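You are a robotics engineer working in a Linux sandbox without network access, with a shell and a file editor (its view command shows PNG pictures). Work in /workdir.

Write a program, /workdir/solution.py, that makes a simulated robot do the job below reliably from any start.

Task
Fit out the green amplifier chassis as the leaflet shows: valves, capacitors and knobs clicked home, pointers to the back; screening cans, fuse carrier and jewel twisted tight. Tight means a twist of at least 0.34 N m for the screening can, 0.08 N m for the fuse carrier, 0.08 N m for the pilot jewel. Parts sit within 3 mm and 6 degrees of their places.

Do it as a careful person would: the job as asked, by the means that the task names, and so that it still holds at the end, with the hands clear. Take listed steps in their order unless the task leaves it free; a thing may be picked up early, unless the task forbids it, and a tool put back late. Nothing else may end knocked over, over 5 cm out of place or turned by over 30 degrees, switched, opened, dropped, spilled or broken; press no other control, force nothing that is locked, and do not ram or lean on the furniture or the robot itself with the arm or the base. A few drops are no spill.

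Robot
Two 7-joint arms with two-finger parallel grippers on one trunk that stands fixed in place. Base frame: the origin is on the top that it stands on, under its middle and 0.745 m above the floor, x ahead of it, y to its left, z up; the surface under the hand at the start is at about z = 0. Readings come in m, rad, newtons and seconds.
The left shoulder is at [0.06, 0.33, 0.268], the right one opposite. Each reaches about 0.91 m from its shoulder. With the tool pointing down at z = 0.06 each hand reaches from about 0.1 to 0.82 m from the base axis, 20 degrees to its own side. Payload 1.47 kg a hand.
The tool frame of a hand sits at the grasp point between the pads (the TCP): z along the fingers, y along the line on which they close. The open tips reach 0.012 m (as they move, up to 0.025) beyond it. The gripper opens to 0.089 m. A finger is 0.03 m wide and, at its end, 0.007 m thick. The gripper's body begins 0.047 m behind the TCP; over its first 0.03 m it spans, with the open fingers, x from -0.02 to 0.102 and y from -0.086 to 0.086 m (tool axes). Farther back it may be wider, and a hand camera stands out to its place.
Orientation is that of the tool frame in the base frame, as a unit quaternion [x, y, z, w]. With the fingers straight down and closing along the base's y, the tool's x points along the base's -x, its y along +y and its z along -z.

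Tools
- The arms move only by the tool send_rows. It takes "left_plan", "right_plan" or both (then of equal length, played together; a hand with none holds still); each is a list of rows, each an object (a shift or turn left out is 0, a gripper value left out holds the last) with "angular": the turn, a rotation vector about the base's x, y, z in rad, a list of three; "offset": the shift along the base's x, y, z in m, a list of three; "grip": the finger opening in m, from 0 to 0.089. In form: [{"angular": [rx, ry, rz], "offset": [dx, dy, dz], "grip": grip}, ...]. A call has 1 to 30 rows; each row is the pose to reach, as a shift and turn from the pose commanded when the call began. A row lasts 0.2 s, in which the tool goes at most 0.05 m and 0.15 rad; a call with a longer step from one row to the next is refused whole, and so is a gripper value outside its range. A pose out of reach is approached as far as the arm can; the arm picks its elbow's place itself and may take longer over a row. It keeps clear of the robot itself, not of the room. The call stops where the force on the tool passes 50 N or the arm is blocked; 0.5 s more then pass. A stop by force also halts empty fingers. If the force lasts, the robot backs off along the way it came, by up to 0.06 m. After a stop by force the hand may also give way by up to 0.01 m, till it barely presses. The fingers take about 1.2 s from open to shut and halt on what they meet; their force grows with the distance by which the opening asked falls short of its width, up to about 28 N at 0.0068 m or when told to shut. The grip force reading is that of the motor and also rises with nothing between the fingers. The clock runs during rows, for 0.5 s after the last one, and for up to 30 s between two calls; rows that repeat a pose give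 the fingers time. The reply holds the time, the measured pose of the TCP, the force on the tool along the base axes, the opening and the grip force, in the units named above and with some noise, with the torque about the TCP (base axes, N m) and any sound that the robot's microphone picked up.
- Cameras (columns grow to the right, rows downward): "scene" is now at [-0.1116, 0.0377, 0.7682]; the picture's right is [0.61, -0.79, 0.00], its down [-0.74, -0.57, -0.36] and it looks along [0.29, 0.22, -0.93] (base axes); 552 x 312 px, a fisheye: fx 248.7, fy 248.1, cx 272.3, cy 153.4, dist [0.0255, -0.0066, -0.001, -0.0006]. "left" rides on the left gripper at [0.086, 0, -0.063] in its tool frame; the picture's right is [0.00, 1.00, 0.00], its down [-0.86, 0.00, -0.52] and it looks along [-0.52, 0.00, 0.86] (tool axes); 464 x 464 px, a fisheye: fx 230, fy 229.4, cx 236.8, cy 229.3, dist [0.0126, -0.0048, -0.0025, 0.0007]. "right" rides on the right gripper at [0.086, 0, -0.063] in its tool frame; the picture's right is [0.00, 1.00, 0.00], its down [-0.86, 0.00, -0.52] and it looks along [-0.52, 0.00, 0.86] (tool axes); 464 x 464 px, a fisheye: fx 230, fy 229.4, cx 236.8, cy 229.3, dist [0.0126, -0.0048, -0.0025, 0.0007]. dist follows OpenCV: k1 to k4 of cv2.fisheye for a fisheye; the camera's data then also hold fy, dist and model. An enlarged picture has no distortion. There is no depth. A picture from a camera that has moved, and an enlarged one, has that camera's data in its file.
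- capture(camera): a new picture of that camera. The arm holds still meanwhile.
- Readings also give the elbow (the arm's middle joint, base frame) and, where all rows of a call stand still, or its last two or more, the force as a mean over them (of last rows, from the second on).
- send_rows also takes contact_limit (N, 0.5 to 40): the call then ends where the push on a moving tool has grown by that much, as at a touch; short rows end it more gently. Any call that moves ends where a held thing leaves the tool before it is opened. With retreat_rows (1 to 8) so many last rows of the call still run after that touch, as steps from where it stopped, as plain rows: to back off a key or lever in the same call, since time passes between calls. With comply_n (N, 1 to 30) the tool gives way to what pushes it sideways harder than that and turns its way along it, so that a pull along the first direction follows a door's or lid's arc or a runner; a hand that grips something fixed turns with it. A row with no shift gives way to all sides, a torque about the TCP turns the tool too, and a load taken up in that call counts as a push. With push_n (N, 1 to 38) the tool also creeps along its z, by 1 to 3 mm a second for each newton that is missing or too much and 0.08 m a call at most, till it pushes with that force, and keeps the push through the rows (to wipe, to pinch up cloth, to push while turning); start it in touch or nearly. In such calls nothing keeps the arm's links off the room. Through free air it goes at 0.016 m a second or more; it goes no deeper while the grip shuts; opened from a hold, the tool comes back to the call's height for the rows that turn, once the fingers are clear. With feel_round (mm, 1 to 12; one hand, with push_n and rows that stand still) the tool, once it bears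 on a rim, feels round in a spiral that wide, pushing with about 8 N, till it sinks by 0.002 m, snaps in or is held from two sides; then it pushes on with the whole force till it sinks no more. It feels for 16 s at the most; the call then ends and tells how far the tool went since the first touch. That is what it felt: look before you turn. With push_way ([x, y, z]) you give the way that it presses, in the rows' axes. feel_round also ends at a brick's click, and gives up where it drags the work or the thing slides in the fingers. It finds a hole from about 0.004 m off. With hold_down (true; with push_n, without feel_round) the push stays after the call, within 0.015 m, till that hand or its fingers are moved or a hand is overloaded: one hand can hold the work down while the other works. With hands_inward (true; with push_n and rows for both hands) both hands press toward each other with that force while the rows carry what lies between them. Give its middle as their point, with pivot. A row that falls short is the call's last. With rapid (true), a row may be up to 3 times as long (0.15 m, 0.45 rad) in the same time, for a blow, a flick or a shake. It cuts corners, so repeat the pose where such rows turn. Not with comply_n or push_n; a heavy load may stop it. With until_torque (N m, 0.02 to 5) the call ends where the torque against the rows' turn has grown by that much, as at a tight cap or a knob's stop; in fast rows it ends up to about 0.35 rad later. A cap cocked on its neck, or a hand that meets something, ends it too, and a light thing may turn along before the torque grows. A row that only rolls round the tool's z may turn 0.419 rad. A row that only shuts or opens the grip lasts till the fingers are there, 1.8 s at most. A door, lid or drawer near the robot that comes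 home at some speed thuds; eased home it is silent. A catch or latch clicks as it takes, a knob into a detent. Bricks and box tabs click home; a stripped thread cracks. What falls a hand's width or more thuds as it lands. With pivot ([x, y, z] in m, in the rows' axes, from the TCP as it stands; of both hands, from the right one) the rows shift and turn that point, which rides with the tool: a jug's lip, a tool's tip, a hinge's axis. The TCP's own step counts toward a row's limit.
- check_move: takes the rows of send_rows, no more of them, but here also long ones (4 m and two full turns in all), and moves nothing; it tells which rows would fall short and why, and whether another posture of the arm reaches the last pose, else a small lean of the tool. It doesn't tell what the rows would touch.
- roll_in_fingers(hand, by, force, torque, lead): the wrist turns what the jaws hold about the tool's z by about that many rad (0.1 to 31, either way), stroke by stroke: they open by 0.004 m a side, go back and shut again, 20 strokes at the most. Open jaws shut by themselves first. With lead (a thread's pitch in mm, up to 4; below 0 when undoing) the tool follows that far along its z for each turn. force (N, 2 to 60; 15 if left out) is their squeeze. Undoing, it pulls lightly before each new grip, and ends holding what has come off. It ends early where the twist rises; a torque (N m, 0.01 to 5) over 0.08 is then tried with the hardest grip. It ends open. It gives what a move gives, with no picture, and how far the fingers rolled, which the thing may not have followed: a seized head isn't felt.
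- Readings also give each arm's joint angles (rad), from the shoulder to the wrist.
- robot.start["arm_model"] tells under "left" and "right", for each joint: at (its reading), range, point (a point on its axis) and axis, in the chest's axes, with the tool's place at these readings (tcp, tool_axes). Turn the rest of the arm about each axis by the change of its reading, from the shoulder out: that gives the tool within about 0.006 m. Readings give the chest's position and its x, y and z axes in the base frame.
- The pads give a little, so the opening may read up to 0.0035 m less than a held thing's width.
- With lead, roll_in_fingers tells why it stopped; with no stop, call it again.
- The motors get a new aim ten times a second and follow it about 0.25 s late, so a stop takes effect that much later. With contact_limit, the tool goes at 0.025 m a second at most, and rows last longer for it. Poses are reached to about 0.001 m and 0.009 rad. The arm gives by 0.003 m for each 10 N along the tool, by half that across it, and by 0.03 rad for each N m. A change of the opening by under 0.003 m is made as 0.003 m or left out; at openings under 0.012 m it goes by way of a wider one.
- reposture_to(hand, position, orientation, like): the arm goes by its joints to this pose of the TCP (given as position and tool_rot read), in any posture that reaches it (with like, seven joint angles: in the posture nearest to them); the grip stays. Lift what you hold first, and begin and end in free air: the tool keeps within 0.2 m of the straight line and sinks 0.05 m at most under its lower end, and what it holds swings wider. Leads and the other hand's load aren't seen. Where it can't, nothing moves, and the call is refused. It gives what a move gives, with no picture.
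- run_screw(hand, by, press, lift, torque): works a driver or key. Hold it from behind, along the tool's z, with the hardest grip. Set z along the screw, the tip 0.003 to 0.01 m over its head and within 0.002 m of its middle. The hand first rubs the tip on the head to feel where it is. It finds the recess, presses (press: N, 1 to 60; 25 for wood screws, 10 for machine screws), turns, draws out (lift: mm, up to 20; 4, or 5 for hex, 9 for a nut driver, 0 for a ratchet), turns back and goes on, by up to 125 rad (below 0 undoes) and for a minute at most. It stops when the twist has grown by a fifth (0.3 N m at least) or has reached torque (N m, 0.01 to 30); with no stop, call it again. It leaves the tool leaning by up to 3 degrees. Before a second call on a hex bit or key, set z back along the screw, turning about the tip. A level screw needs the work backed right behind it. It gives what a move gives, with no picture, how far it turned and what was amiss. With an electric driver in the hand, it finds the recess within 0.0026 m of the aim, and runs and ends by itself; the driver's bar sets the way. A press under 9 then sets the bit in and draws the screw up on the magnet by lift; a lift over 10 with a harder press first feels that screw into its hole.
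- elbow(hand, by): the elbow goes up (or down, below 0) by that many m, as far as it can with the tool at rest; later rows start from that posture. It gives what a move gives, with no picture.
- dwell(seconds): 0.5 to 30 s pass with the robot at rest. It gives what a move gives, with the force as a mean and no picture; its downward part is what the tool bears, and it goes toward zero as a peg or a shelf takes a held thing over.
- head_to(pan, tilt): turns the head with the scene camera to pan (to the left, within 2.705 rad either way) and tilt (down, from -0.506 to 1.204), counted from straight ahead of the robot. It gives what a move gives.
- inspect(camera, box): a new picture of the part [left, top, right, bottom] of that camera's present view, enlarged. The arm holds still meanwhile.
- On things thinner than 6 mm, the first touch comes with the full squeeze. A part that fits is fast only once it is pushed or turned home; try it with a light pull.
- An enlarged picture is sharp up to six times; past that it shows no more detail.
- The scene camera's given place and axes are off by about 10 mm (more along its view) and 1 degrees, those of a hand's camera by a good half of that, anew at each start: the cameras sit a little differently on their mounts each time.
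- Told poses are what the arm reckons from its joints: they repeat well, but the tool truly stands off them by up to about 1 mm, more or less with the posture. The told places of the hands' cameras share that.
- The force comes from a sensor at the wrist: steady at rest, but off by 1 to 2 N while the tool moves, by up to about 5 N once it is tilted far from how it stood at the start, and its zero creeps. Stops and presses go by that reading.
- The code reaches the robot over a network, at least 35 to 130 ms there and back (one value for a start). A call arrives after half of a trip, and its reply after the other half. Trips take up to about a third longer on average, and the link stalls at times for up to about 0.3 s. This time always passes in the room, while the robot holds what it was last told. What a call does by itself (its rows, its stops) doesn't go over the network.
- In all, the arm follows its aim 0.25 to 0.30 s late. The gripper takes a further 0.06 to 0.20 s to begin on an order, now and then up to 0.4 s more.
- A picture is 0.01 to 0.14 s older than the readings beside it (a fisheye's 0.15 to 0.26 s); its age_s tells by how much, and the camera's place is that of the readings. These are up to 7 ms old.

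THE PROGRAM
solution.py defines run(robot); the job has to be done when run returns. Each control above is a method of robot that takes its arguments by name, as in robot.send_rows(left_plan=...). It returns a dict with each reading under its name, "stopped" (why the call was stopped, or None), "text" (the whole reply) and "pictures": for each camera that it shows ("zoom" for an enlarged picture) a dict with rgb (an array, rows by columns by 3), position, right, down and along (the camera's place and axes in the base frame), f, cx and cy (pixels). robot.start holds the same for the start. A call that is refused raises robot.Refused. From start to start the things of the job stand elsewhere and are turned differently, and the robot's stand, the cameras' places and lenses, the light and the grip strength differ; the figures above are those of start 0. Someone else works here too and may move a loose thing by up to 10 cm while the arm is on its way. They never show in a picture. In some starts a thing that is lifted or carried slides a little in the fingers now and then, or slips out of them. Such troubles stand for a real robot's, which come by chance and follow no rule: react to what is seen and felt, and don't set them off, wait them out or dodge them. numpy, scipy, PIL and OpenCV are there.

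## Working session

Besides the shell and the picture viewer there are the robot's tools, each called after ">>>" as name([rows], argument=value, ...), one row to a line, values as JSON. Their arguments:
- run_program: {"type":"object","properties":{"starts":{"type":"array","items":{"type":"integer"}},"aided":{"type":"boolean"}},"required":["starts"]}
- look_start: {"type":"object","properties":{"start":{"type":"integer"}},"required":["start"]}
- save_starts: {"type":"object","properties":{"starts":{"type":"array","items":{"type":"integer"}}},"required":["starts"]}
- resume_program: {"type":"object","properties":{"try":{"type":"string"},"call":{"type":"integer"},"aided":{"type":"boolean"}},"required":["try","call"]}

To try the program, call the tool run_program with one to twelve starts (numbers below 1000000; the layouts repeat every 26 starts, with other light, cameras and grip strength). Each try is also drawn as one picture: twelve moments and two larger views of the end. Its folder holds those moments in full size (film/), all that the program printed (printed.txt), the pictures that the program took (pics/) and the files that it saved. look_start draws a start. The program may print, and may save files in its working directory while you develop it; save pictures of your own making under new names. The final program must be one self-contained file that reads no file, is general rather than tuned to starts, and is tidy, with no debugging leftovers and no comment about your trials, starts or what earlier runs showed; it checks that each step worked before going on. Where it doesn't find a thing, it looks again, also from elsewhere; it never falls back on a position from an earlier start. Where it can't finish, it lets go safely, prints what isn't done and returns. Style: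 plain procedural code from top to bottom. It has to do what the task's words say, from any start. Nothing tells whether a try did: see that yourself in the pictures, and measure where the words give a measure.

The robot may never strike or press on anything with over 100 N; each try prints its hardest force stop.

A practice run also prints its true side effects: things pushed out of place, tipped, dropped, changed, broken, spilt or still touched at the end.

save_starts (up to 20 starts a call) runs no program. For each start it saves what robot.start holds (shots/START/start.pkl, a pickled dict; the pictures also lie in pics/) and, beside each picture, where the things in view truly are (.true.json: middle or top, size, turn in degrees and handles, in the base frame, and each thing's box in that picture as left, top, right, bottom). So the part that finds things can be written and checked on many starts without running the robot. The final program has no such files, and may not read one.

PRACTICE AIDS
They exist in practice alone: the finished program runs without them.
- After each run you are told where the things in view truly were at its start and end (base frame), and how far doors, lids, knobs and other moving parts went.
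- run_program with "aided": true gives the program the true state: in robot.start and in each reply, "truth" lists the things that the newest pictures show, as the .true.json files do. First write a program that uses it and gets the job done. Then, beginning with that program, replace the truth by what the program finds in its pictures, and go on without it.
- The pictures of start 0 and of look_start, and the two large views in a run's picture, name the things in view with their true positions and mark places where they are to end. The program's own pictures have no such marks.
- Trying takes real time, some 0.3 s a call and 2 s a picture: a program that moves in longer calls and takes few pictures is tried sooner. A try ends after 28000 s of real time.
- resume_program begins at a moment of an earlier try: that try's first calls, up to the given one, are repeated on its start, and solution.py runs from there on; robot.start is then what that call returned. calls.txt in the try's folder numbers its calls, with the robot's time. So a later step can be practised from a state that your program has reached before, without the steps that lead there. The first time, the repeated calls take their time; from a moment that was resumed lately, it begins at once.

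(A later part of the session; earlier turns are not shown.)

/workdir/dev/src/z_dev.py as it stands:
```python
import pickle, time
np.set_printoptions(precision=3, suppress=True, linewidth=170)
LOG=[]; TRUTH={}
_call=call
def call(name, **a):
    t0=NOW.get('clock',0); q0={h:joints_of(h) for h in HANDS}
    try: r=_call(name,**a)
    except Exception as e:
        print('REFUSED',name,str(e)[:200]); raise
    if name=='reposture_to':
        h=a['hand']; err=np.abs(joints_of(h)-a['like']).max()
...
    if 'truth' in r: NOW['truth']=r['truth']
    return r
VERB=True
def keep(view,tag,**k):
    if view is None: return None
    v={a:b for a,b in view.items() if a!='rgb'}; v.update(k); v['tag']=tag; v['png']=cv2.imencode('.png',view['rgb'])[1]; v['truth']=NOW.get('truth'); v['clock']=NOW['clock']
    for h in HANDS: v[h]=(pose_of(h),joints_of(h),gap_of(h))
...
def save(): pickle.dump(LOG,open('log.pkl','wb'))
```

View /workdir/dev/v.png

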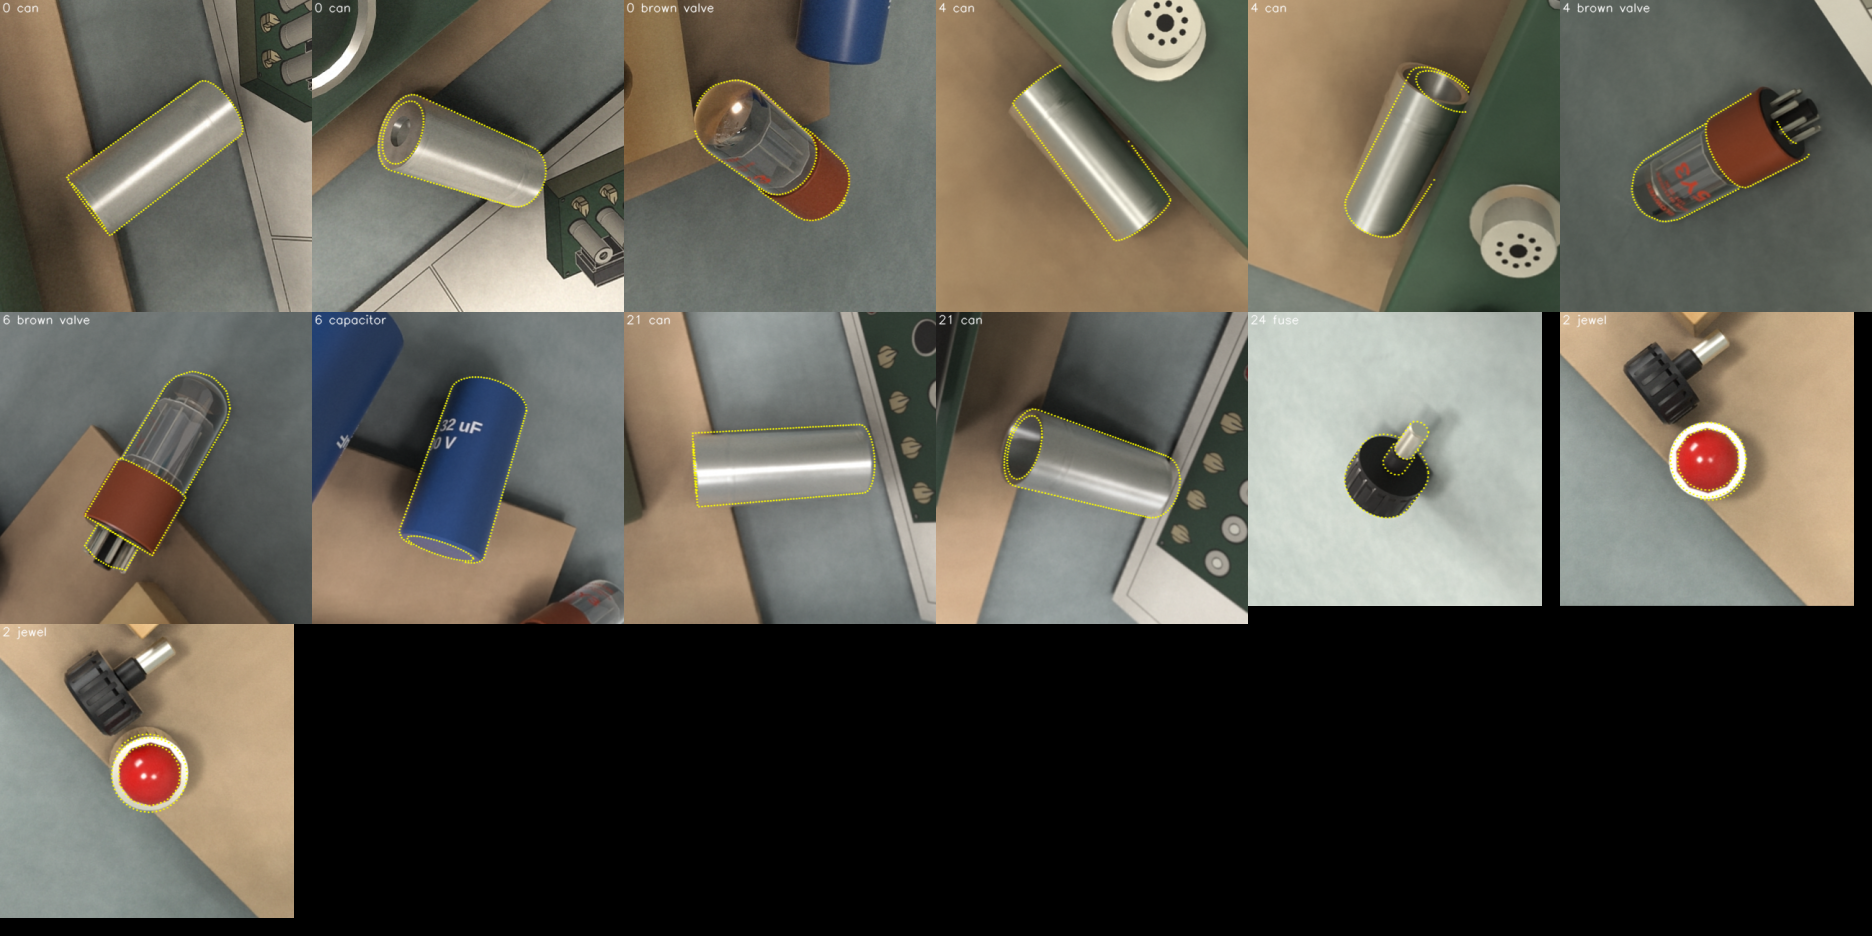

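```bash
cd /workdir; ls; ls dev dev/src; wc -l dev/src/*; cat dev/build.sh; cat dev/src/a_base.py dev/src/b_arm.py dev/src/c_world.py
```

```text
dev
pics
runs
shots
solution.py
start0
dev:
build.sh
cal0.pkl
cal2.pkl
cal5.pkl
core0.py
e1.py
e10.py
e11.py
e12.py
e13.py
e14.py
e15.py
e16.py
e2.py
e3.py
e4.py
e5.py
e6.py
e7.py
e8.py
e9.py
ik0.py
kin.py
last.sh
lib0.py
load.py
m1.py
m2.py
m3.py
m4.py
m5.py
m6.py
m7.py
m8.py
m9.py
mont.py
ortho.py
sight.pkl
src
t1.py
t2.py
tab.py
v.png
x0.py

dev/src:
a_base.py
b_arm.py
c_world.py
d_motion.py
e_camera.py
f_bench.py
g_parts.py
h_vision.py
z_dev.py
   69 dev/src/a_base.py
  101 dev/src/b_arm.py
  103 dev/src/c_world.py
  146 dev/src/d_motion.py
  105 dev/src/e_camera.py
  109 dev/src/f_bench.py
   99 dev/src/g_parts.py
  264 dev/src/h_vision.py
   21 dev/src/z_dev.py
 1017 total
#!/bin/bash
cd /workdir; cat dev/src/[a-y]_*.py dev/src/z_dev.py "$@" > solution.py; python3 -c "import ast;ast.parse(open('solution.py').read())"
"""Fit out the green amplifier chassis.

The program finds the chassis, calibrates the hand cameras on its sockets and surveys the bench.
Then it takes the parts in the leaflet's order: it looks at each from close by, stands it up if it
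lies, brings it over its place and pushes or twists it home. All lengths are in metres unless a
table says mm. The bench frame has its origin on the table under the middle of the chassis, x along
the row of sockets towards the small ones and y to the back.
"""
import cv2
import numpy as np
from scipy.optimize import least_squares
from scipy.sparse.csgraph import dijkstra
from scipy.spatial.transform import Rotation

MM = 0.001
UP = np.array([0.0, 0.0, 1.0])
HANDS = ('left', 'right')
NOW = {}        # the robot and its latest readings
BENCH = {}      # the bench frame and the fixed solids round it
PARTS = []      # the parts as last seen, loose or fitted
HELD = {}       # hand -> the part in it, with its pose in the tool frame
MOUNTS = {}     # hand -> where its camera sits, and the correction to that
RANDOM = np.random.default_rng(1)


# ---------------------------------------------------------------- geometry

def vec(*values):
    return np.array(values, float)


def unit(v):
    return v / np.maximum(np.linalg.norm(v, axis=-1, keepdims=True), 1e-12)


def turn(vector):
    return Rotation.from_rotvec(vector).as_matrix()


def turn_between(start, end):
    return Rotation.from_matrix(end @ start.T).as_rotvec()


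def about_z(angle):
    c, s, o = np.cos(angle), np.sin(angle), np.zeros(np.shape(angle))
    return np.stack([c, -s, o, s, c, o, o, o, o + 1], -1).reshape(np.shape(angle) + (3, 3))


def about_y(angle):
    c, s, o = np.cos(angle), np.sin(angle), np.zeros(np.shape(angle))
    return np.stack([c, o, s, o, o + 1, o, -s, o, c], -1).reshape(np.shape(angle) + (3, 3))


def frame(z, x=(1.0, 0.02, 0.01)):
    """Axes with this z, and with their x as near to the given one as can be."""
    z = unit(np.asarray(z, float))
    x = unit(x - z * np.dot(z, x))
    return np.stack([x, np.cross(z, x), z], -1)


def on_bench(x, y, z):
    """The base-frame point for bench coordinates in mm."""
    return BENCH['origin'] + BENCH['axes'] @ vec(x, y, z) * MM


def in_bench(points):
    return (points - BENCH['origin']) @ BENCH['axes'] / MM


# ---------------------------------------------------------------- the arms

UPPER_ARM, FOREARM, WRIST = vec(0.0525, 0, 0.293), vec(-0.0775, 0, 0.3425), vec(-0.076, 0, 0.2468)
SHOULDER = {'left': vec(0.06, 0.33, 0.268), 'right': vec(0.06, -0.33, 0.268)}
JOINT_SIGN = {'left': vec(-1, 1, -1, 1, -1, 1, -1), 'right': np.ones(7)}
JOINT_LOW = vec(-2.9, -1.9, -2.9, 0.05, -2.9, -1.5, -2.9)
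JOINT_HIGH = vec(2.9, 1.9, 2.9, 3.05, 2.9, 2.4, 2.9)
JOINT_WEIGHT = vec(1, 1, 1, 1, 0.8, 0.8, 0.6)


def forward(hand, joints):
    """Tool position and axes, elbow, wrist and the forearm's direction for one or many postures."""
    q = np.moveaxis(joints * JOINT_SIGN[hand], -1, 0)
    upper = about_z(q[0]) @ about_y(q[1]) @ about_z(q[2])
    fore = upper @ about_y(q[3])
    last = fore @ about_z(q[4]) @ about_y(q[5])
    elbow = SHOULDER[hand] + upper @ UPPER_ARM
    wrist = elbow + fore @ FOREARM
    return wrist + last @ WRIST, last @ about_z(q[6] + np.pi), elbow, wrist, fore[..., 2]


def within_limits(joints):
    return ((joints > JOINT_LOW) & (joints < JOINT_HIGH)).all(-1)


def postures(hand, position, axes, count=90):
    """The postures that reach a tool pose, sampled over the last joint."""
    q7 = np.tile(np.linspace(-2.85, 2.85, count), 2)
    last = axes @ about_z(-q7 - np.pi)
    span = position - last @ WRIST - SHOULDER[hand]
    a, b = np.linalg.norm(UPPER_ARM), np.linalg.norm(FOREARM)
    bend = ((span ** 2).sum(1) - a * a - b * b) / (2 * a * b)
    q4 = np.arccos(bend.clip(-1, 1)) + np.arctan2(*UPPER_ARM[::2]) - np.arctan2(*FOREARM[::2])
    local = about_y(-q4) @ UPPER_ARM + FOREARM
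    u, v = (span * last[:, :, 0]).sum(1), (span * last[:, :, 2]).sum(1)
    share = local[:, 2] / np.hypot(u, v)
    good = (np.abs(bend) < 0.985) & (np.abs(share) < 1)
    angle = np.arctan2(u, v) + np.repeat([1, -1], count) * np.arccos(share.clip(-1, 1))
    z = np.sin(angle)[:, None] * last[:, :, 0] + np.cos(angle)[:, None] * last[:, :, 2]
    x = (span - local[:, 2:] * z) / local[:, :1]
    fore = np.stack([x, np.cross(z, x), z], -1)
    y = np.einsum('nji,nj->ni', fore, last[:, :, 1])
    q5, q6 = np.arctan2(-y[:, 0], y[:, 1]), (2 - angle) % (2 * np.pi) - 2
    upper = fore @ about_y(-q4)
    found = []
    for s in (1, -1):
        q1 = np.arctan2(s * upper[:, 1, 2], s * upper[:, 0, 2])
        q3 = np.arctan2(s * upper[:, 2, 1], -s * upper[:, 2, 0])
        q = np.c_[q1, s * np.arccos(upper[:, 2, 2].clip(-1, 1)), q3, q4, q5, q6, q7] * JOINT_SIGN[hand]
        found.append(q[good & within_limits(q)])
    return np.vstack(found)


def awkwardness(hand, joints):
    """Low for a posture with the elbow up and the joints well inside their ranges."""
    room = np.minimum(joints - JOINT_LOW, JOINT_HIGH - joints)
    return (4 * (0.57 - forward(hand, joints)[2][..., 2]) + 0.15 * joints[..., 2] ** 2
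            + 0.12 * joints[..., 4] ** 2 + 0.05 * joints[..., 0] ** 2 + 2 * (0.2 - room).clip(0).sum(-1))


def follow(hand, joints, position, axes):
    """The posture in which the arm arrives when rows lead it to a pose nearby, or None."""
    for _ in range(25):
        p, r = forward(hand, joints + np.vstack([np.zeros(7), 1e-5 * np.eye(7)]))[:2]
        error = np.r_[position - p[0], 0.3 * turn_between(r[0], axes)]
        if np.linalg.norm(error) < 3e-4:
            return joints if within_limits(joints) else None
        spin = (r[1:] @ r[0].T)[:, [2, 0, 1], [1, 2, 0]]
        slope = np.c_[p[1:] - p[0], 0.3 * spin].T / 1e-5
        step = slope.T @ np.linalg.solve(slope @ slope.T + 1e-4 * np.eye(6), error)
        joints = joints + step * min(1.0, 0.25 / np.abs(step).max())
    return None


def fingertip(gap):
    """How far the fingertips reach beyond the TCP at this opening."""
    return np.sqrt(0.055 ** 2 - (gap / 2 - 0.0089) ** 2) - 0.030


def hand_balls(gap):
    """The gripper as balls (x, y, z, radius) in the tool frame."""
    tip, half = fingertip(gap) / MM, gap / 2 / MM
    balls = [(0, 0, -130, 39), (0, 0, -165, 42), (-44, 0, -100, 24), (88, 0, -83, 27), (55, 0, -112, 14)]
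    for s in (1, -1):
        balls += [(x, s * (half + y), tip, 0) for x in (-15, -5, 5, 15) for y in (0, 6)]
        balls += [(x, s * (half + 3.5), tip - z, 3.5) for x in (-11.5, 11.5) for z in (7, 16, 26, 38)]
        balls += [(x, s * (half + 5.5), tip - z, 5.5) for x in (-4, 4) for z in (14, 25)]
        balls += [(0, s * (half + 10), -20, 11), (0, s * (half + 20), -38, 14), (0, s * (half + 30), -57, 16),
                  (0, s * 32, -70, 24), (0, s * 11, -70, 24), (0, s * 24, -100, 31), (0, s * 40, -165, 18)]
    return np.array(balls) * MM


def arm_balls(hand, joints):
    """The arm from the flange back to the elbow, as centres (..., n, 3) and radii."""
    position, axes, elbow, wrist, along = forward(hand, joints)
    centres = [position - back * axes[..., 2] for back in (0.205, 0.25)]
    centres += [wrist - back * along for back in (0, 0.07, 0.14, 0.21, 0.28)]
    centres += [elbow, elbow + 0.35 * (SHOULDER[hand] - elbow)]
    return np.stack(centres, -2), vec(50, 55, 70, 62, 56, 58, 66, 82, 68) * MM


# ---------------------------------------------------------------- the room

BOARD_TOP = 12
BOXES = {                                   # bench mm: x, y and z from and to
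    'board': (-401, 400, -160, 120, 0, BOARD_TOP),
    'chassis': (-160, 160, -85, 85, 0, 62),
    'transformer': (-151, -80, 28, 83, 0, 124),
    'choke': (76, 138, 32, 79, 0, 112),
    'rack': (-322, -200, -105, 92, 0, 27),
    'block': (324, 365, -95, -53, 0, 32),
    'cloth': (-700, -446, -380, -64, 0, 60),
    'back wall': (-900, 1300, 378, 600, 0, 1500),
    'side wall': (-900, -715, -600, 600, 0, 1500),
    'cabinet': (790, 1300, -100, 600, 0, 300),
}
PLACES = {                                  # bench mm: x, y, and the radius and top of the fitting there
    'knob': [(x, -62, 5, 77) for x in (128, 80, 32, -16)],
    'jewel': [(-73, -62, 10, 82)],
    'fuse': [(-129, -62, 9.5, 82)],
    'capacitor': [(-36, 52, 21.5, 80), (19, 52, 21.5, 80)],
    'small valve': [(x, -8, 11.5, 77) for x in (39, 85, 131)],
    'can': [(x, -8, 11.5, 77) for x in (39, 85, 131)],
    'black valve': [(-16, -8, 16.5, 77), (-71, -8, 16.5, 77)],
    'brown valve': [(-126, -8, 16.5, 77)],
}


def box(x0, x1, y0, y1, z0, z1):
    middle = on_bench((x0 + x1) / 2, (y0 + y1) / 2, (z0 + z1) / 2)
    return middle, BENCH['axes'], vec(x1 - x0, y1 - y0, z1 - z0) * MM / 2


def rod(start, end, radius):
    return (start + end) / 2, frame(end - start), vec(radius, np.linalg.norm(end - start) / 2)


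def set_bench(origin, yaw):
    """Lay the fixed solids out round the chassis. A solid is its middle, its axes and its half sizes."""
    BENCH.update(origin=origin, yaw=yaw, axes=about_z(yaw))
    solids = {name: box(*limits) for name, limits in BOXES.items()}
    for x, y, radius, top in {place for places in PLACES.values() for place in places}:
        solids[x, y] = rod(on_bench(x, y, 60), on_bench(x, y, top), radius * MM)
    solids['leaflet'] = (on_bench(0, 288, 122), BENCH['axes'] @ turn([-0.48, 0, 0]), vec(213, 40, 190) * MM)
    solids['poster'] = box(-260, 260, 325, 400, 0, 370)
    solids['pole foot'] = rod(vec(0, 0, 0), vec(0, 0, 0.04), 0.053)
    solids['pole neck'] = rod(vec(0, 0, 0), vec(0, 0, 0.12), 0.042)
    solids['bracket'] = (vec(-0.022, 0.003, 0.115), np.eye(3), vec(0.112, 0.033, 0.018))
    solids['pole'] = rod(vec(0.01, 0.005, 0.1), vec(-0.03, 0.005, 0.7), 0.028)
    solids['head'] = rod(vec(-0.06, 0, 0.66), vec(-0.06, 0, 0.9), 0.12)
    for hand, top in SHOULDER.items():
        solids[hand, 'foot'] = rod(top * (1, 1, 0), top * (1, 1, 0.06), 0.064)
        solids[hand, 'column'] = rod(top * (1, 1, 0), top, 0.056)
        solids[hand, 'shoulder'] = rod(top - 0.075 * UP, top + 0.07 * UP, 0.095)
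    BENCH['solids'] = solids


def distance(points, solid):
    middle, axes, half = solid
    q = np.abs((points - middle) @ axes)
    if len(half) == 2:
        q = np.stack([np.hypot(q[..., 0], q[..., 1]), q[..., 2]], -1)
    q = q - half
    return np.linalg.norm(q.clip(0), axis=-1) + q.max(-1).clip(None, 0)


def clearance(centres, radii, solids, far=0.04):
    """The room between sets of balls (..., n, 3) and the table or the solids, up to far."""
    flat = centres.reshape(-1, 3)
    radius = np.broadcast_to(radii, centres.shape[:-1]).ravel()
    room = (flat[:, 2] - radius).clip(None, far)
    low, high = flat - (radius + far)[:, None], flat + (radius + far)[:, None]
    lowest, highest = low.min(0), high.max(0)
    for middle, axes, half in solids:
        extent = np.abs(axes) @ half[[0, -2, -1]]
        if (lowest < middle + extent).all() and (highest > middle - extent).all():
            near = np.flatnonzero(((low < middle + extent) & (high > middle - extent)).all(1))
            room[near] = np.minimum(room[near], distance(flat[near], (middle, axes, half)) - radius[near])
    return room.reshape(centres.shape[:-1]).min(-1)


def obstacles(hand, but=()):
    """All that this hand must keep clear of, the other arm included."""
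    other = HANDS[hand == 'left']
    position, axes, elbow, wrist, _ = forward(other, joints_of(other))
    solids = [solid for name, solid in BENCH['solids'].items() if not any(name is b or name == b for b in but)]
    solids += [rod(position + 0.03 * axes[:, 2], position - 0.3 * axes[:, 2], 0.11),
               rod(wrist, elbow, 0.11), rod(elbow, SHOULDER[other], 0.085)]
    return solids + [solid for part in PARTS if not any(part is b for b in but) for solid in part_solids(part)]


def arm_room(hand, joints, balls, solids):
    """The clearance of the arm and of the balls at its tool, for postures (n, 7)."""
    position, axes, elbow = forward(hand, joints)[:3]
    at_tool = position[:, None] + balls[:, :3] @ axes.transpose(0, 2, 1)
    on_arm, radii = arm_balls(hand, joints)
    outer = np.concatenate([at_tool, on_arm[:, :3]], 1) - SHOULDER[hand]
    upper = (elbow - SHOULDER[hand])[:, None]
    share = ((outer * upper).sum(-1) / (upper ** 2).sum(-1)).clip(0, 1)
    own = np.linalg.norm(outer - share[..., None] * upper, axis=-1) - np.r_[balls[:, 3], radii[:3]] - 0.065
    room = clearance(np.concatenate([at_tool, on_arm], 1), np.r_[balls[:, 3], radii], solids)
    return np.minimum(room, own.min(-1))
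```

```bash
cd /workdir; cat dev/src/d_motion.py dev/src/e_camera.py dev/src/z_dev.py dev/load.py
```

```text
# ---------------------------------------------------------------- motion

PARKED = {'left': vec(-1.5, -0.2, 0, 1.9, 0, 1.4, 1.5), 'right': vec(0.25, -0.8, 0, 2.12, 0, 1.82, -1.9)}


def call(name, **arguments):
    reply = getattr(NOW['robot'], name)(**arguments)
    NOW.update(reply)
    return reply


def joints_of(hand):
    return np.array(NOW[hand + '_joint angles'], float)


def pose_of(hand):
    return np.array(NOW[hand + '_position'], float), Rotation.from_quat(NOW[hand + '_tool_rot']).as_matrix()


def gap_of(hand):
    return NOW[hand + '_finger_gap']


def send(hand, rows, **options):
    return call('send_rows', **{hand + '_plan': rows}, **options)


def set_grip(hand, gap):
    return send(hand, [{'grip': float(gap)}])


def slide(hand, position, axes=None, step=0.035, **options):
    """Move the tool along a straight line. True unless the robot stopped on the way."""
    while True:
        here, now = pose_of(hand)
        shift, spin = position - here, np.zeros(3) if axes is None else turn_between(now, axes)
        count = max(1, int(np.ceil(max(np.linalg.norm(shift) / step, np.linalg.norm(spin) / 0.13))))
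        rows = [{'offset': (shift * k / count).tolist(), 'angular': (spin * k / count).tolist()}
                for k in range(1, min(count, 30) + 1)]
        if send(hand, rows, **options)['stopped']:
            return False
        if count <= 30:
            return True


def tool_balls(hand):
    """The gripper as it is now, with the part that it holds."""
    balls = hand_balls(gap_of(hand))
    return np.vstack([balls, part_balls(HELD[hand])]) if hand in HELD else balls


def swing_is_clear(hand, start, end, balls, solids, margins):
    """Whether the straight way in joint space is clear, and stays near the tool's straight line."""
    share = np.linspace(0, 1, int(np.abs(end - start).max() / 0.035) + 3)[:, None]
    joints = start + share * (end - start)
    way = forward(hand, joints)[0]
    if np.linalg.norm(way - way[0] - share * (way[-1] - way[0]), axis=1).max() > 0.15:
        return False
    if way[:, 2].min() < min(way[0, 2], way[-1, 2]) - 0.035:
        return False
    gone = [np.linalg.norm(way - way[k], axis=1) + 0.1 * np.abs(joints - joints[k]).max(1) for k in (0, -1)]
    needed = np.minimum(0.02, np.minimum(margins[0] + 0.1 * gone[0], margins[1] + 0.1 * gone[1]) - 0.003)
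    return bool((arm_room(hand, joints, balls, solids) > needed).all())


def find_way(hand, start, goal, balls, solids):
    """Postures to pass through on the way to the goal, the goal being the last; None if there is no way."""
    nodes = [start, goal]
    for joints in (start, goal):
        position, axes = forward(hand, joints)[:2]
        inward = unit(SHOULDER[hand] - position) * (1, 1, 0)
        for shift in (0.07 * UP, 0.16 * UP, 0.1 * UP + 0.08 * inward, 0.1 * UP - 0.1 * inward, -0.1 * axes[:, 2]):
            nodes.append(follow(hand, joints, position + shift, axes))
    for share in (0, 0.25, 0.5, 0.75, 1):
        q = start + share * (goal - start)
        nodes += [vec(q[0] + q[2], lean, 0, bend, 0, np.pi - lean - bend, q[6])
                  for lean, bend in ((-0.1, 2.0), (-0.4, 2.1), (0.2, 1.6))]
        nodes += list(q + (0, -0.2, 0, -0.2, 0, 0, 0) + 0.4 * RANDOM.standard_normal((6, 7)))
    nodes = np.array(nodes[:2] + [q for q in nodes[2:] if q is not None and within_limits(q)])
    room = arm_room(hand, nodes, balls, solids)
    keep = np.r_[True, True, room[2:] > 0.012]
    nodes, room = nodes[keep], room[keep]
    change = np.abs(nodes[:, None] - nodes) * JOINT_WEIGHT
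    cost, checked = change.max(-1) + 0.15 * change.sum(-1) + 0.6, set()
    for _ in range(400):
        total, before = dijkstra(cost, indices=1, return_predecessors=True)
        if not np.isfinite(total[0]):
            break
        way = [0]
        while way[-1] != 1:
            way.append(before[way[-1]])
        for a, b in zip(way, way[1:]):
            if (a, b) not in checked and not swing_is_clear(hand, nodes[a], nodes[b], balls, solids, room[[a, b]]):
                cost[a, b] = cost[b, a] = 0
                break
            checked.add((a, b))
        else:
            return nodes[way[1:]]
    return None


def swing(hand, joints, pose=None):
    position, axes = pose or forward(hand, joints)[:2]
    try:
        reply = call('reposture_to', hand=hand, position=position.tolist(), like=joints.tolist(),
                     orientation=Rotation.from_matrix(axes).as_quat().tolist())
    except NOW['robot'].Refused:
        return False
    return not reply['stopped']


def travel(hand, goal, pose=None):
    """Take the arm through free air to a posture, and to the exact tool pose if one is given."""
    for _ in range(3):
        was_holding = hand in HELD and gap_of(hand) > 0.005
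        way = find_way(hand, joints_of(hand), goal, tool_balls(hand), obstacles(hand))
        if way is not None and all(swing(hand, q) for q in way[:-1]) and swing(hand, goal, pose):
            return True
        if was_holding and not holding(hand):
            break
    return False


def take_turn(hand):
    """Park the other arm, so that this one has the bench to itself."""
    other = HANDS[hand == 'left']
    if np.linalg.norm(pose_of(other)[0] - forward(other, PARKED[other])[0]) > 0.02:
        travel(other, PARKED[other])


def best_posture(hand, position, axes, balls, solids, margin, near=None):
    """The easiest clear posture for a tool pose, with its cost; (None, inf) if there is none."""
    options = postures(hand, position, axes)
    if len(options):
        cost = awkwardness(hand, options)
        if near is not None:
            cost = cost + 0.3 * (np.abs(options - near) * JOINT_WEIGHT).max(1)
        order = np.argsort(cost)
        order = np.r_[order[:4], order[4:40:3]]
        room = arm_room(hand, options[order], balls, solids)
        cost = np.where(room > margin, cost[order] - 15 * room, np.inf)
        if cost.min() < 4:
            return options[order[cost.argmin()]], cost.min()
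    return None, np.inf


# ---------------------------------------------------------------- cameras

def told_view(picture):
    view = dict(picture, eye=np.array(picture['position'], float))
    view['axes'] = np.stack([picture['right'], picture['down'], picture['along']], -1).astype(float)
    return view


def corrected(view, correction):
    return dict(view, eye=view['eye'] + view['axes'] @ correction[:3], axes=view['axes'] @ turn(correction[3:6]))


def note_mounts(pictures):
    for hand in HANDS:
        view, (position, axes) = told_view(pictures[hand]), pose_of(hand)
        MOUNTS[hand] = dict(view, eye=axes.T @ (view['eye'] - position), axes=axes.T @ view['axes'])


def view_from(hand, position, axes):
    """The hand camera's view with the tool at this pose, without a picture."""
    mount = MOUNTS[hand]
    return dict(mount, eye=position + axes @ mount['eye'], axes=axes @ mount['axes'])


def project(view, points):
    local = (points - view['eye']) @ view['axes']
    if view.get('model') != 'fisheye':
        return local[..., :2] / local[..., 2:].clip(1e-3) * view['f'] + (view['cx'], view['cy'])
    angle = np.arctan2(np.linalg.norm(local[..., :2], axis=-1, keepdims=True), local[..., 2:])
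    radius = angle * np.polyval([*view['dist'][::-1], 1], angle ** 2)
    return unit(local[..., :2]) * radius * (view['f'], view['fy']) + (view['cx'], view['cy'])


def sample(image, pixels):
    """The image's values at pixel positions (rows, columns, 2); 0 outside it."""
    pixels = pixels.astype(np.float32)
    return cv2.remap(image, pixels[..., 0], pixels[..., 1], cv2.INTER_LINEAR)


def grid(middle, axes, half, step):
    """Points (rows, columns, 3) on the plane through the middle along the first two axes."""
    count = np.round(np.broadcast_to(half, 2) / step).astype(int)
    x, y = np.meshgrid(np.arange(-count[0], count[0] + 1) * step, np.arange(-count[1], count[1] + 1) * step)
    return middle + x[..., None] * axes[:, 0] + y[..., None] * axes[:, 1]


def photograph(hand, box=None):
    """A picture of the hand's camera, placed by the tool's pose and the calibrated mount."""
    reply = call('inspect', camera=hand, box=box) if box else call('capture', camera=hand)
    view = view_from(hand, *pose_of(hand))
    return dict(reply['pictures']['zoom' if box else hand], eye=view['eye'], axes=view['axes'],
                gripper=gripper_solids(hand))


def zoom(hand, point, half):
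    """An enlarged picture of what lies within about half of the point, or None if that is out of view."""
    view = view_from(hand, *pose_of(hand))
    u, v = project(view, point)
    size = np.clip(view['f'] * half / np.linalg.norm(point - view['eye']), 20, 150)
    height, width = view['rgb'].shape[:2]
    if not (10 < u < width - 10 and 10 < v < height - 10):
        return None
    u, v = np.clip(u, size, width - size), np.clip(v, size, height - size)
    return photograph(hand, [int(u - size), int(v - size), int(u + size), int(v + size)])


def go_and_settle(hand, joints, pose=None):
    if not travel(hand, joints, pose):
        return False
    call('dwell', seconds=0.5)
    return True


def in_sight(eyes, point, solids):
    """Whether no solid stands between each eye and the point."""
    share = np.linspace(0, 1, 40)[:, None]
    first = point + 0.025 * unit(eyes - point)
    return clearance(first[:, None] + share * (eyes - first)[:, None], 0.004 + 0.008 * (1 - share[:, 0]), solids) > 0


def look_at(hand, point, reach, side=UP, but=()):
    """Bring the camera to about this far from the point, and as near to this side of it as it can get."""
    sides = [UP] + [vec(np.sin(off) * np.cos(a), np.sin(off) * np.sin(a), np.cos(off))
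                    for off in np.radians([16, 32, 46, 58]) for a in np.arange(16) * np.pi / 8]
    eyes = np.array([point + reach * more * s for s in sides for more in (1, 1.3, 1.7)])
    eyes = eyes[in_sight(eyes, point, obstacles(hand, but))]
    mount, (here, now), options = MOUNTS[hand], pose_of(hand), []
    for eye in eyes:
        cost = 3 * np.arccos(min(1, unit(eye - point) @ side)) + 1.5 * np.log(np.linalg.norm(eye - point) / reach)
        for axes in frame(point - eye) @ about_z(np.arange(12) * np.pi / 6) @ about_y(0.12):
            position = eye - axes @ mount['eye']
            if np.linalg.norm(position - 0.25 * axes[:, 2] - SHOULDER[hand]) < 0.7:
                options.append((cost + 0.3 * np.arccos(min(1, (np.sum(axes * now) - 1) / 2 + 1e-9)), position, axes))
    options.sort(key=lambda option: option[0])
    balls, solids, found = tool_balls(hand), obstacles(hand), []
    for cost, position, axes in options:
        if len(found) >= 12 or (found and cost > min(f[0] for f in found)):
            break
        if clearance(position + balls[:, :3] @ axes.T, balls[:, 3], solids) > 0.025:
            joints, ease = best_posture(hand, position, axes, balls, solids, 0.015, joints_of(hand))
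            if joints is not None:
                found.append((cost + ease, joints))
    return any(go_and_settle(hand, joints) for _, joints in sorted(found, key=lambda f: f[0])[:3])


import pickle, time
np.set_printoptions(precision=3, suppress=True, linewidth=170)
LOG=[]; TRUTH={}
_call=call
def call(name, **a):
    t0=NOW.get('clock',0); q0={h:joints_of(h) for h in HANDS}
    try: r=_call(name,**a)
    except Exception as e:
        print('REFUSED',name,str(e)[:200]); raise
    if name=='reposture_to':
        h=a['hand']; err=np.abs(joints_of(h)-a['like']).max()
        if VERB or err>0.5 or r['stopped']: print('  swing %s dq %.2f dt %.1f err %.2f'%(h,np.abs(q0[h]-a['like']).max(),r['clock']-t0,err),(1000*(pose_of(h)[0]-a['position'])).round(1),r['stopped'] or '')
    if 'truth' in r: NOW['truth']=r['truth']
    return r
VERB=True
def keep(view,tag,**k):
    if view is None: return None
    v={a:b for a,b in view.items() if a!='rgb'}; v.update(k); v['tag']=tag; v['png']=cv2.imencode('.png',view['rgb'])[1]; v['truth']=NOW.get('truth'); v['clock']=NOW['clock']
    for h in HANDS: v[h]=(pose_of(h),joints_of(h),gap_of(h))
    v['bench']=(BENCH['origin'],BENCH['yaw']); v['mounts']={h:{a:b for a,b in m.items() if a!='rgb'} for h,m in MOUNTS.items()}; LOG.append(v); return view
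def save(): pickle.dump(LOG,open('log.pkl','wb'))
import glob,pickle,json,sys,time
exec(''.join(open(f).read() for f in sorted(glob.glob('/workdir/dev/src/[a-y]_*.py'))))
np.set_printoptions(precision=3,suppress=True,linewidth=170)
def std_bench(s): set_bench(vec(0.4555,0.2494,0)+(0.0355*vec(1,1,0) if s%26==2 else 0),np.radians(-135))
def load(run):
    L=pickle.load(open(f'/workdir/runs/{run}'+'/log.pkl','rb'))
    for v in L:
        if 'png' in v: v['rgb']=cv2.imdecode(v['png'],1)
    if run.startswith('021'):
        for v in L:
            o,y=v['bench']; v['eye']=v['eye']+(o[2]-0.0011)*v['left'][0][1][:,2]; v['bench']=(o*(1,1,0),y)
    return L
def montage(ims,cols,out='/workdir/dev/v.png',scale=1):
    ims=[cv2.resize(np.ascontiguousarray(i),None,fx=scale,fy=scale,interpolation=cv2.INTER_AREA) if scale!=1 else i for i in ims]
    h=max(i.shape[0] for i in ims); w=max(i.shape[1] for i in ims); M=np.zeros((-(-len(ims)//cols)*h,cols*w,3),np.uint8)
    for k,i in enumerate(ims): r,c=divmod(k,cols); M[r*h:r*h+i.shape[0],c*w:c*w+i.shape[1]]=i if i.ndim==3 else i[...,None]
    cv2.imwrite(out,M[:,:,::-1])
def draw_solid(im,v,solid,col=(255,255,0)):
    m,ax,h=solid
    if len(h)==3:
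        import itertools
        for a in range(3):
            for s in itertools.product((1,-1),repeat=2):
                P=np.zeros((12,3)); P[:,a]=np.linspace(-1,1,12); P[:,[i for i in range(3) if i!=a]]=s; P=m+(P*h)@ax.T
                if ((P-v['eye'])@v['axes'][:,2]>0.02).all(): cv2.polylines(im,[(project(v,P)*16).astype(np.int32)],False,col,1,cv2.LINE_AA,4)
    else:
        t=np.linspace(0,6.3,40)
        for s in (1,-1):
            P=m+np.c_[h[0]*np.cos(t),h[0]*np.sin(t),s*h[1]+0*t]@ax.T
            if ((P-v['eye'])@v['axes'][:,2]>0.02).all(): cv2.polylines(im,[(project(v,P)*16).astype(np.int32)],False,col,1,cv2.LINE_AA,4)
def ray(v,uv):
    x=(uv[0]-v['cx'])/v['f']; y=(uv[1]-v['cy'])/v.get('fy',v['f']) if v.get('model') else (uv[1]-v['cy'])/v['f']
    if v.get('model'):
        td=np.hypot(x,y); t=td
        for _ in range(8): t=td/np.polyval([*v['dist'][::-1],1],t*t)
        return v['axes']@vec(np.sin(t)*x/td,np.sin(t)*y/td,np.cos(t))
    return v['axes']@unit(vec(x,y,1))
def tri(*obs):
    M=np.zeros((3,3)); b=np.zeros(3)
    for v,uv in obs: d=ray(v,uv); Q=np.eye(3)-np.outer(d,d); M+=Q; b+=Q@v['eye']
    P=np.linalg.solve(M,b); return in_bench(P).round(1),round(1000*max(np.linalg.norm(np.cross(P-v['eye'],ray(v,uv))) for v,uv in obs),1)
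def onz(v,uv,z):
    d=ray(v,uv); return in_bench(v['eye']+d*(z*MM+BENCH['origin'][2]-v['eye'][2])/d[2]).round(1)
def plane(v,P0,ex,ey,xr,yr,res,tick=20):
    xs=np.arange(xr[0],xr[1],res); ys=np.arange(yr[1],yr[0],-res); X,Y=np.meshgrid(xs,ys)
    P=BENCH['origin']+((vec(*P0)+X[...,None]*vec(*ex)+Y[...,None]*vec(*ey))*MM)@BENCH['axes'].T
    im=sample(v['rgb'],project(v,P)).copy()
    for x in np.arange(np.ceil(xr[0]/tick)*tick,xr[1],tick):
        c=int((x-xr[0])/res); cv2.putText(im,'%d'%x,(c+2,12),0,0.36,(255,255,0))
        for y in np.arange(np.ceil(yr[0]/tick)*tick,yr[1],tick):
            r=int((yr[1]-y)/res); cv2.circle(im,(c,r),1,(255,255,0),-1)
            if x<xr[0]+tick: cv2.putText(im,'%d'%y,(2,r-2),0,0.36,(255,255,0))
    return im
KIND={'pointer knob':'knob','pilot jewel':'jewel','fuse carrier':'fuse','tall can capacitor':'capacitor','small glass valve':'small valve','screening can':'can','black-footed valve':'black valve','brown-footed valve':'brown valve'}
def enter(v):
    """restore NOW and BENCH for a logged picture"""
    set_bench(*v['bench'])
    for h in HANDS:
        (p,R),q,g=v[h]; NOW[h+'_position']=p; NOW[h+'_tool_rot']=Rotation.from_matrix(R).as_quat(); NOW[h+'_joint angles']=q; NOW[h+'_finger_gap']=g
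        if 'mounts' in v: MOUNTS[h]=dict(v['mounts'][h],rgb=np.zeros((464,464,3),np.uint8))
    if 'gripper' not in v: v['gripper']=gripper_solids(v.get('hand','left'))
    return v
def overlay(view,parts,cols=((255,255,0),(0,255,255),(255,0,255)),txt=None):
    im=view['rgb'].copy()
    for p,c in zip(parts,list(cols)+[(255,255,0)]*30):
        o=outline(view,p)
        if o is None: continue
        for u in project(view,o[0]): cv2.circle(im,tuple(np.int32(u*16).tolist()),10,c,-1,cv2.LINE_AA,4)
    if txt:
        for k,t in enumerate(txt.split('\n')): cv2.putText(im,t,(3,16+17*k),0,0.55,(255,255,255),1,cv2.LINE_AA)
    return im
```

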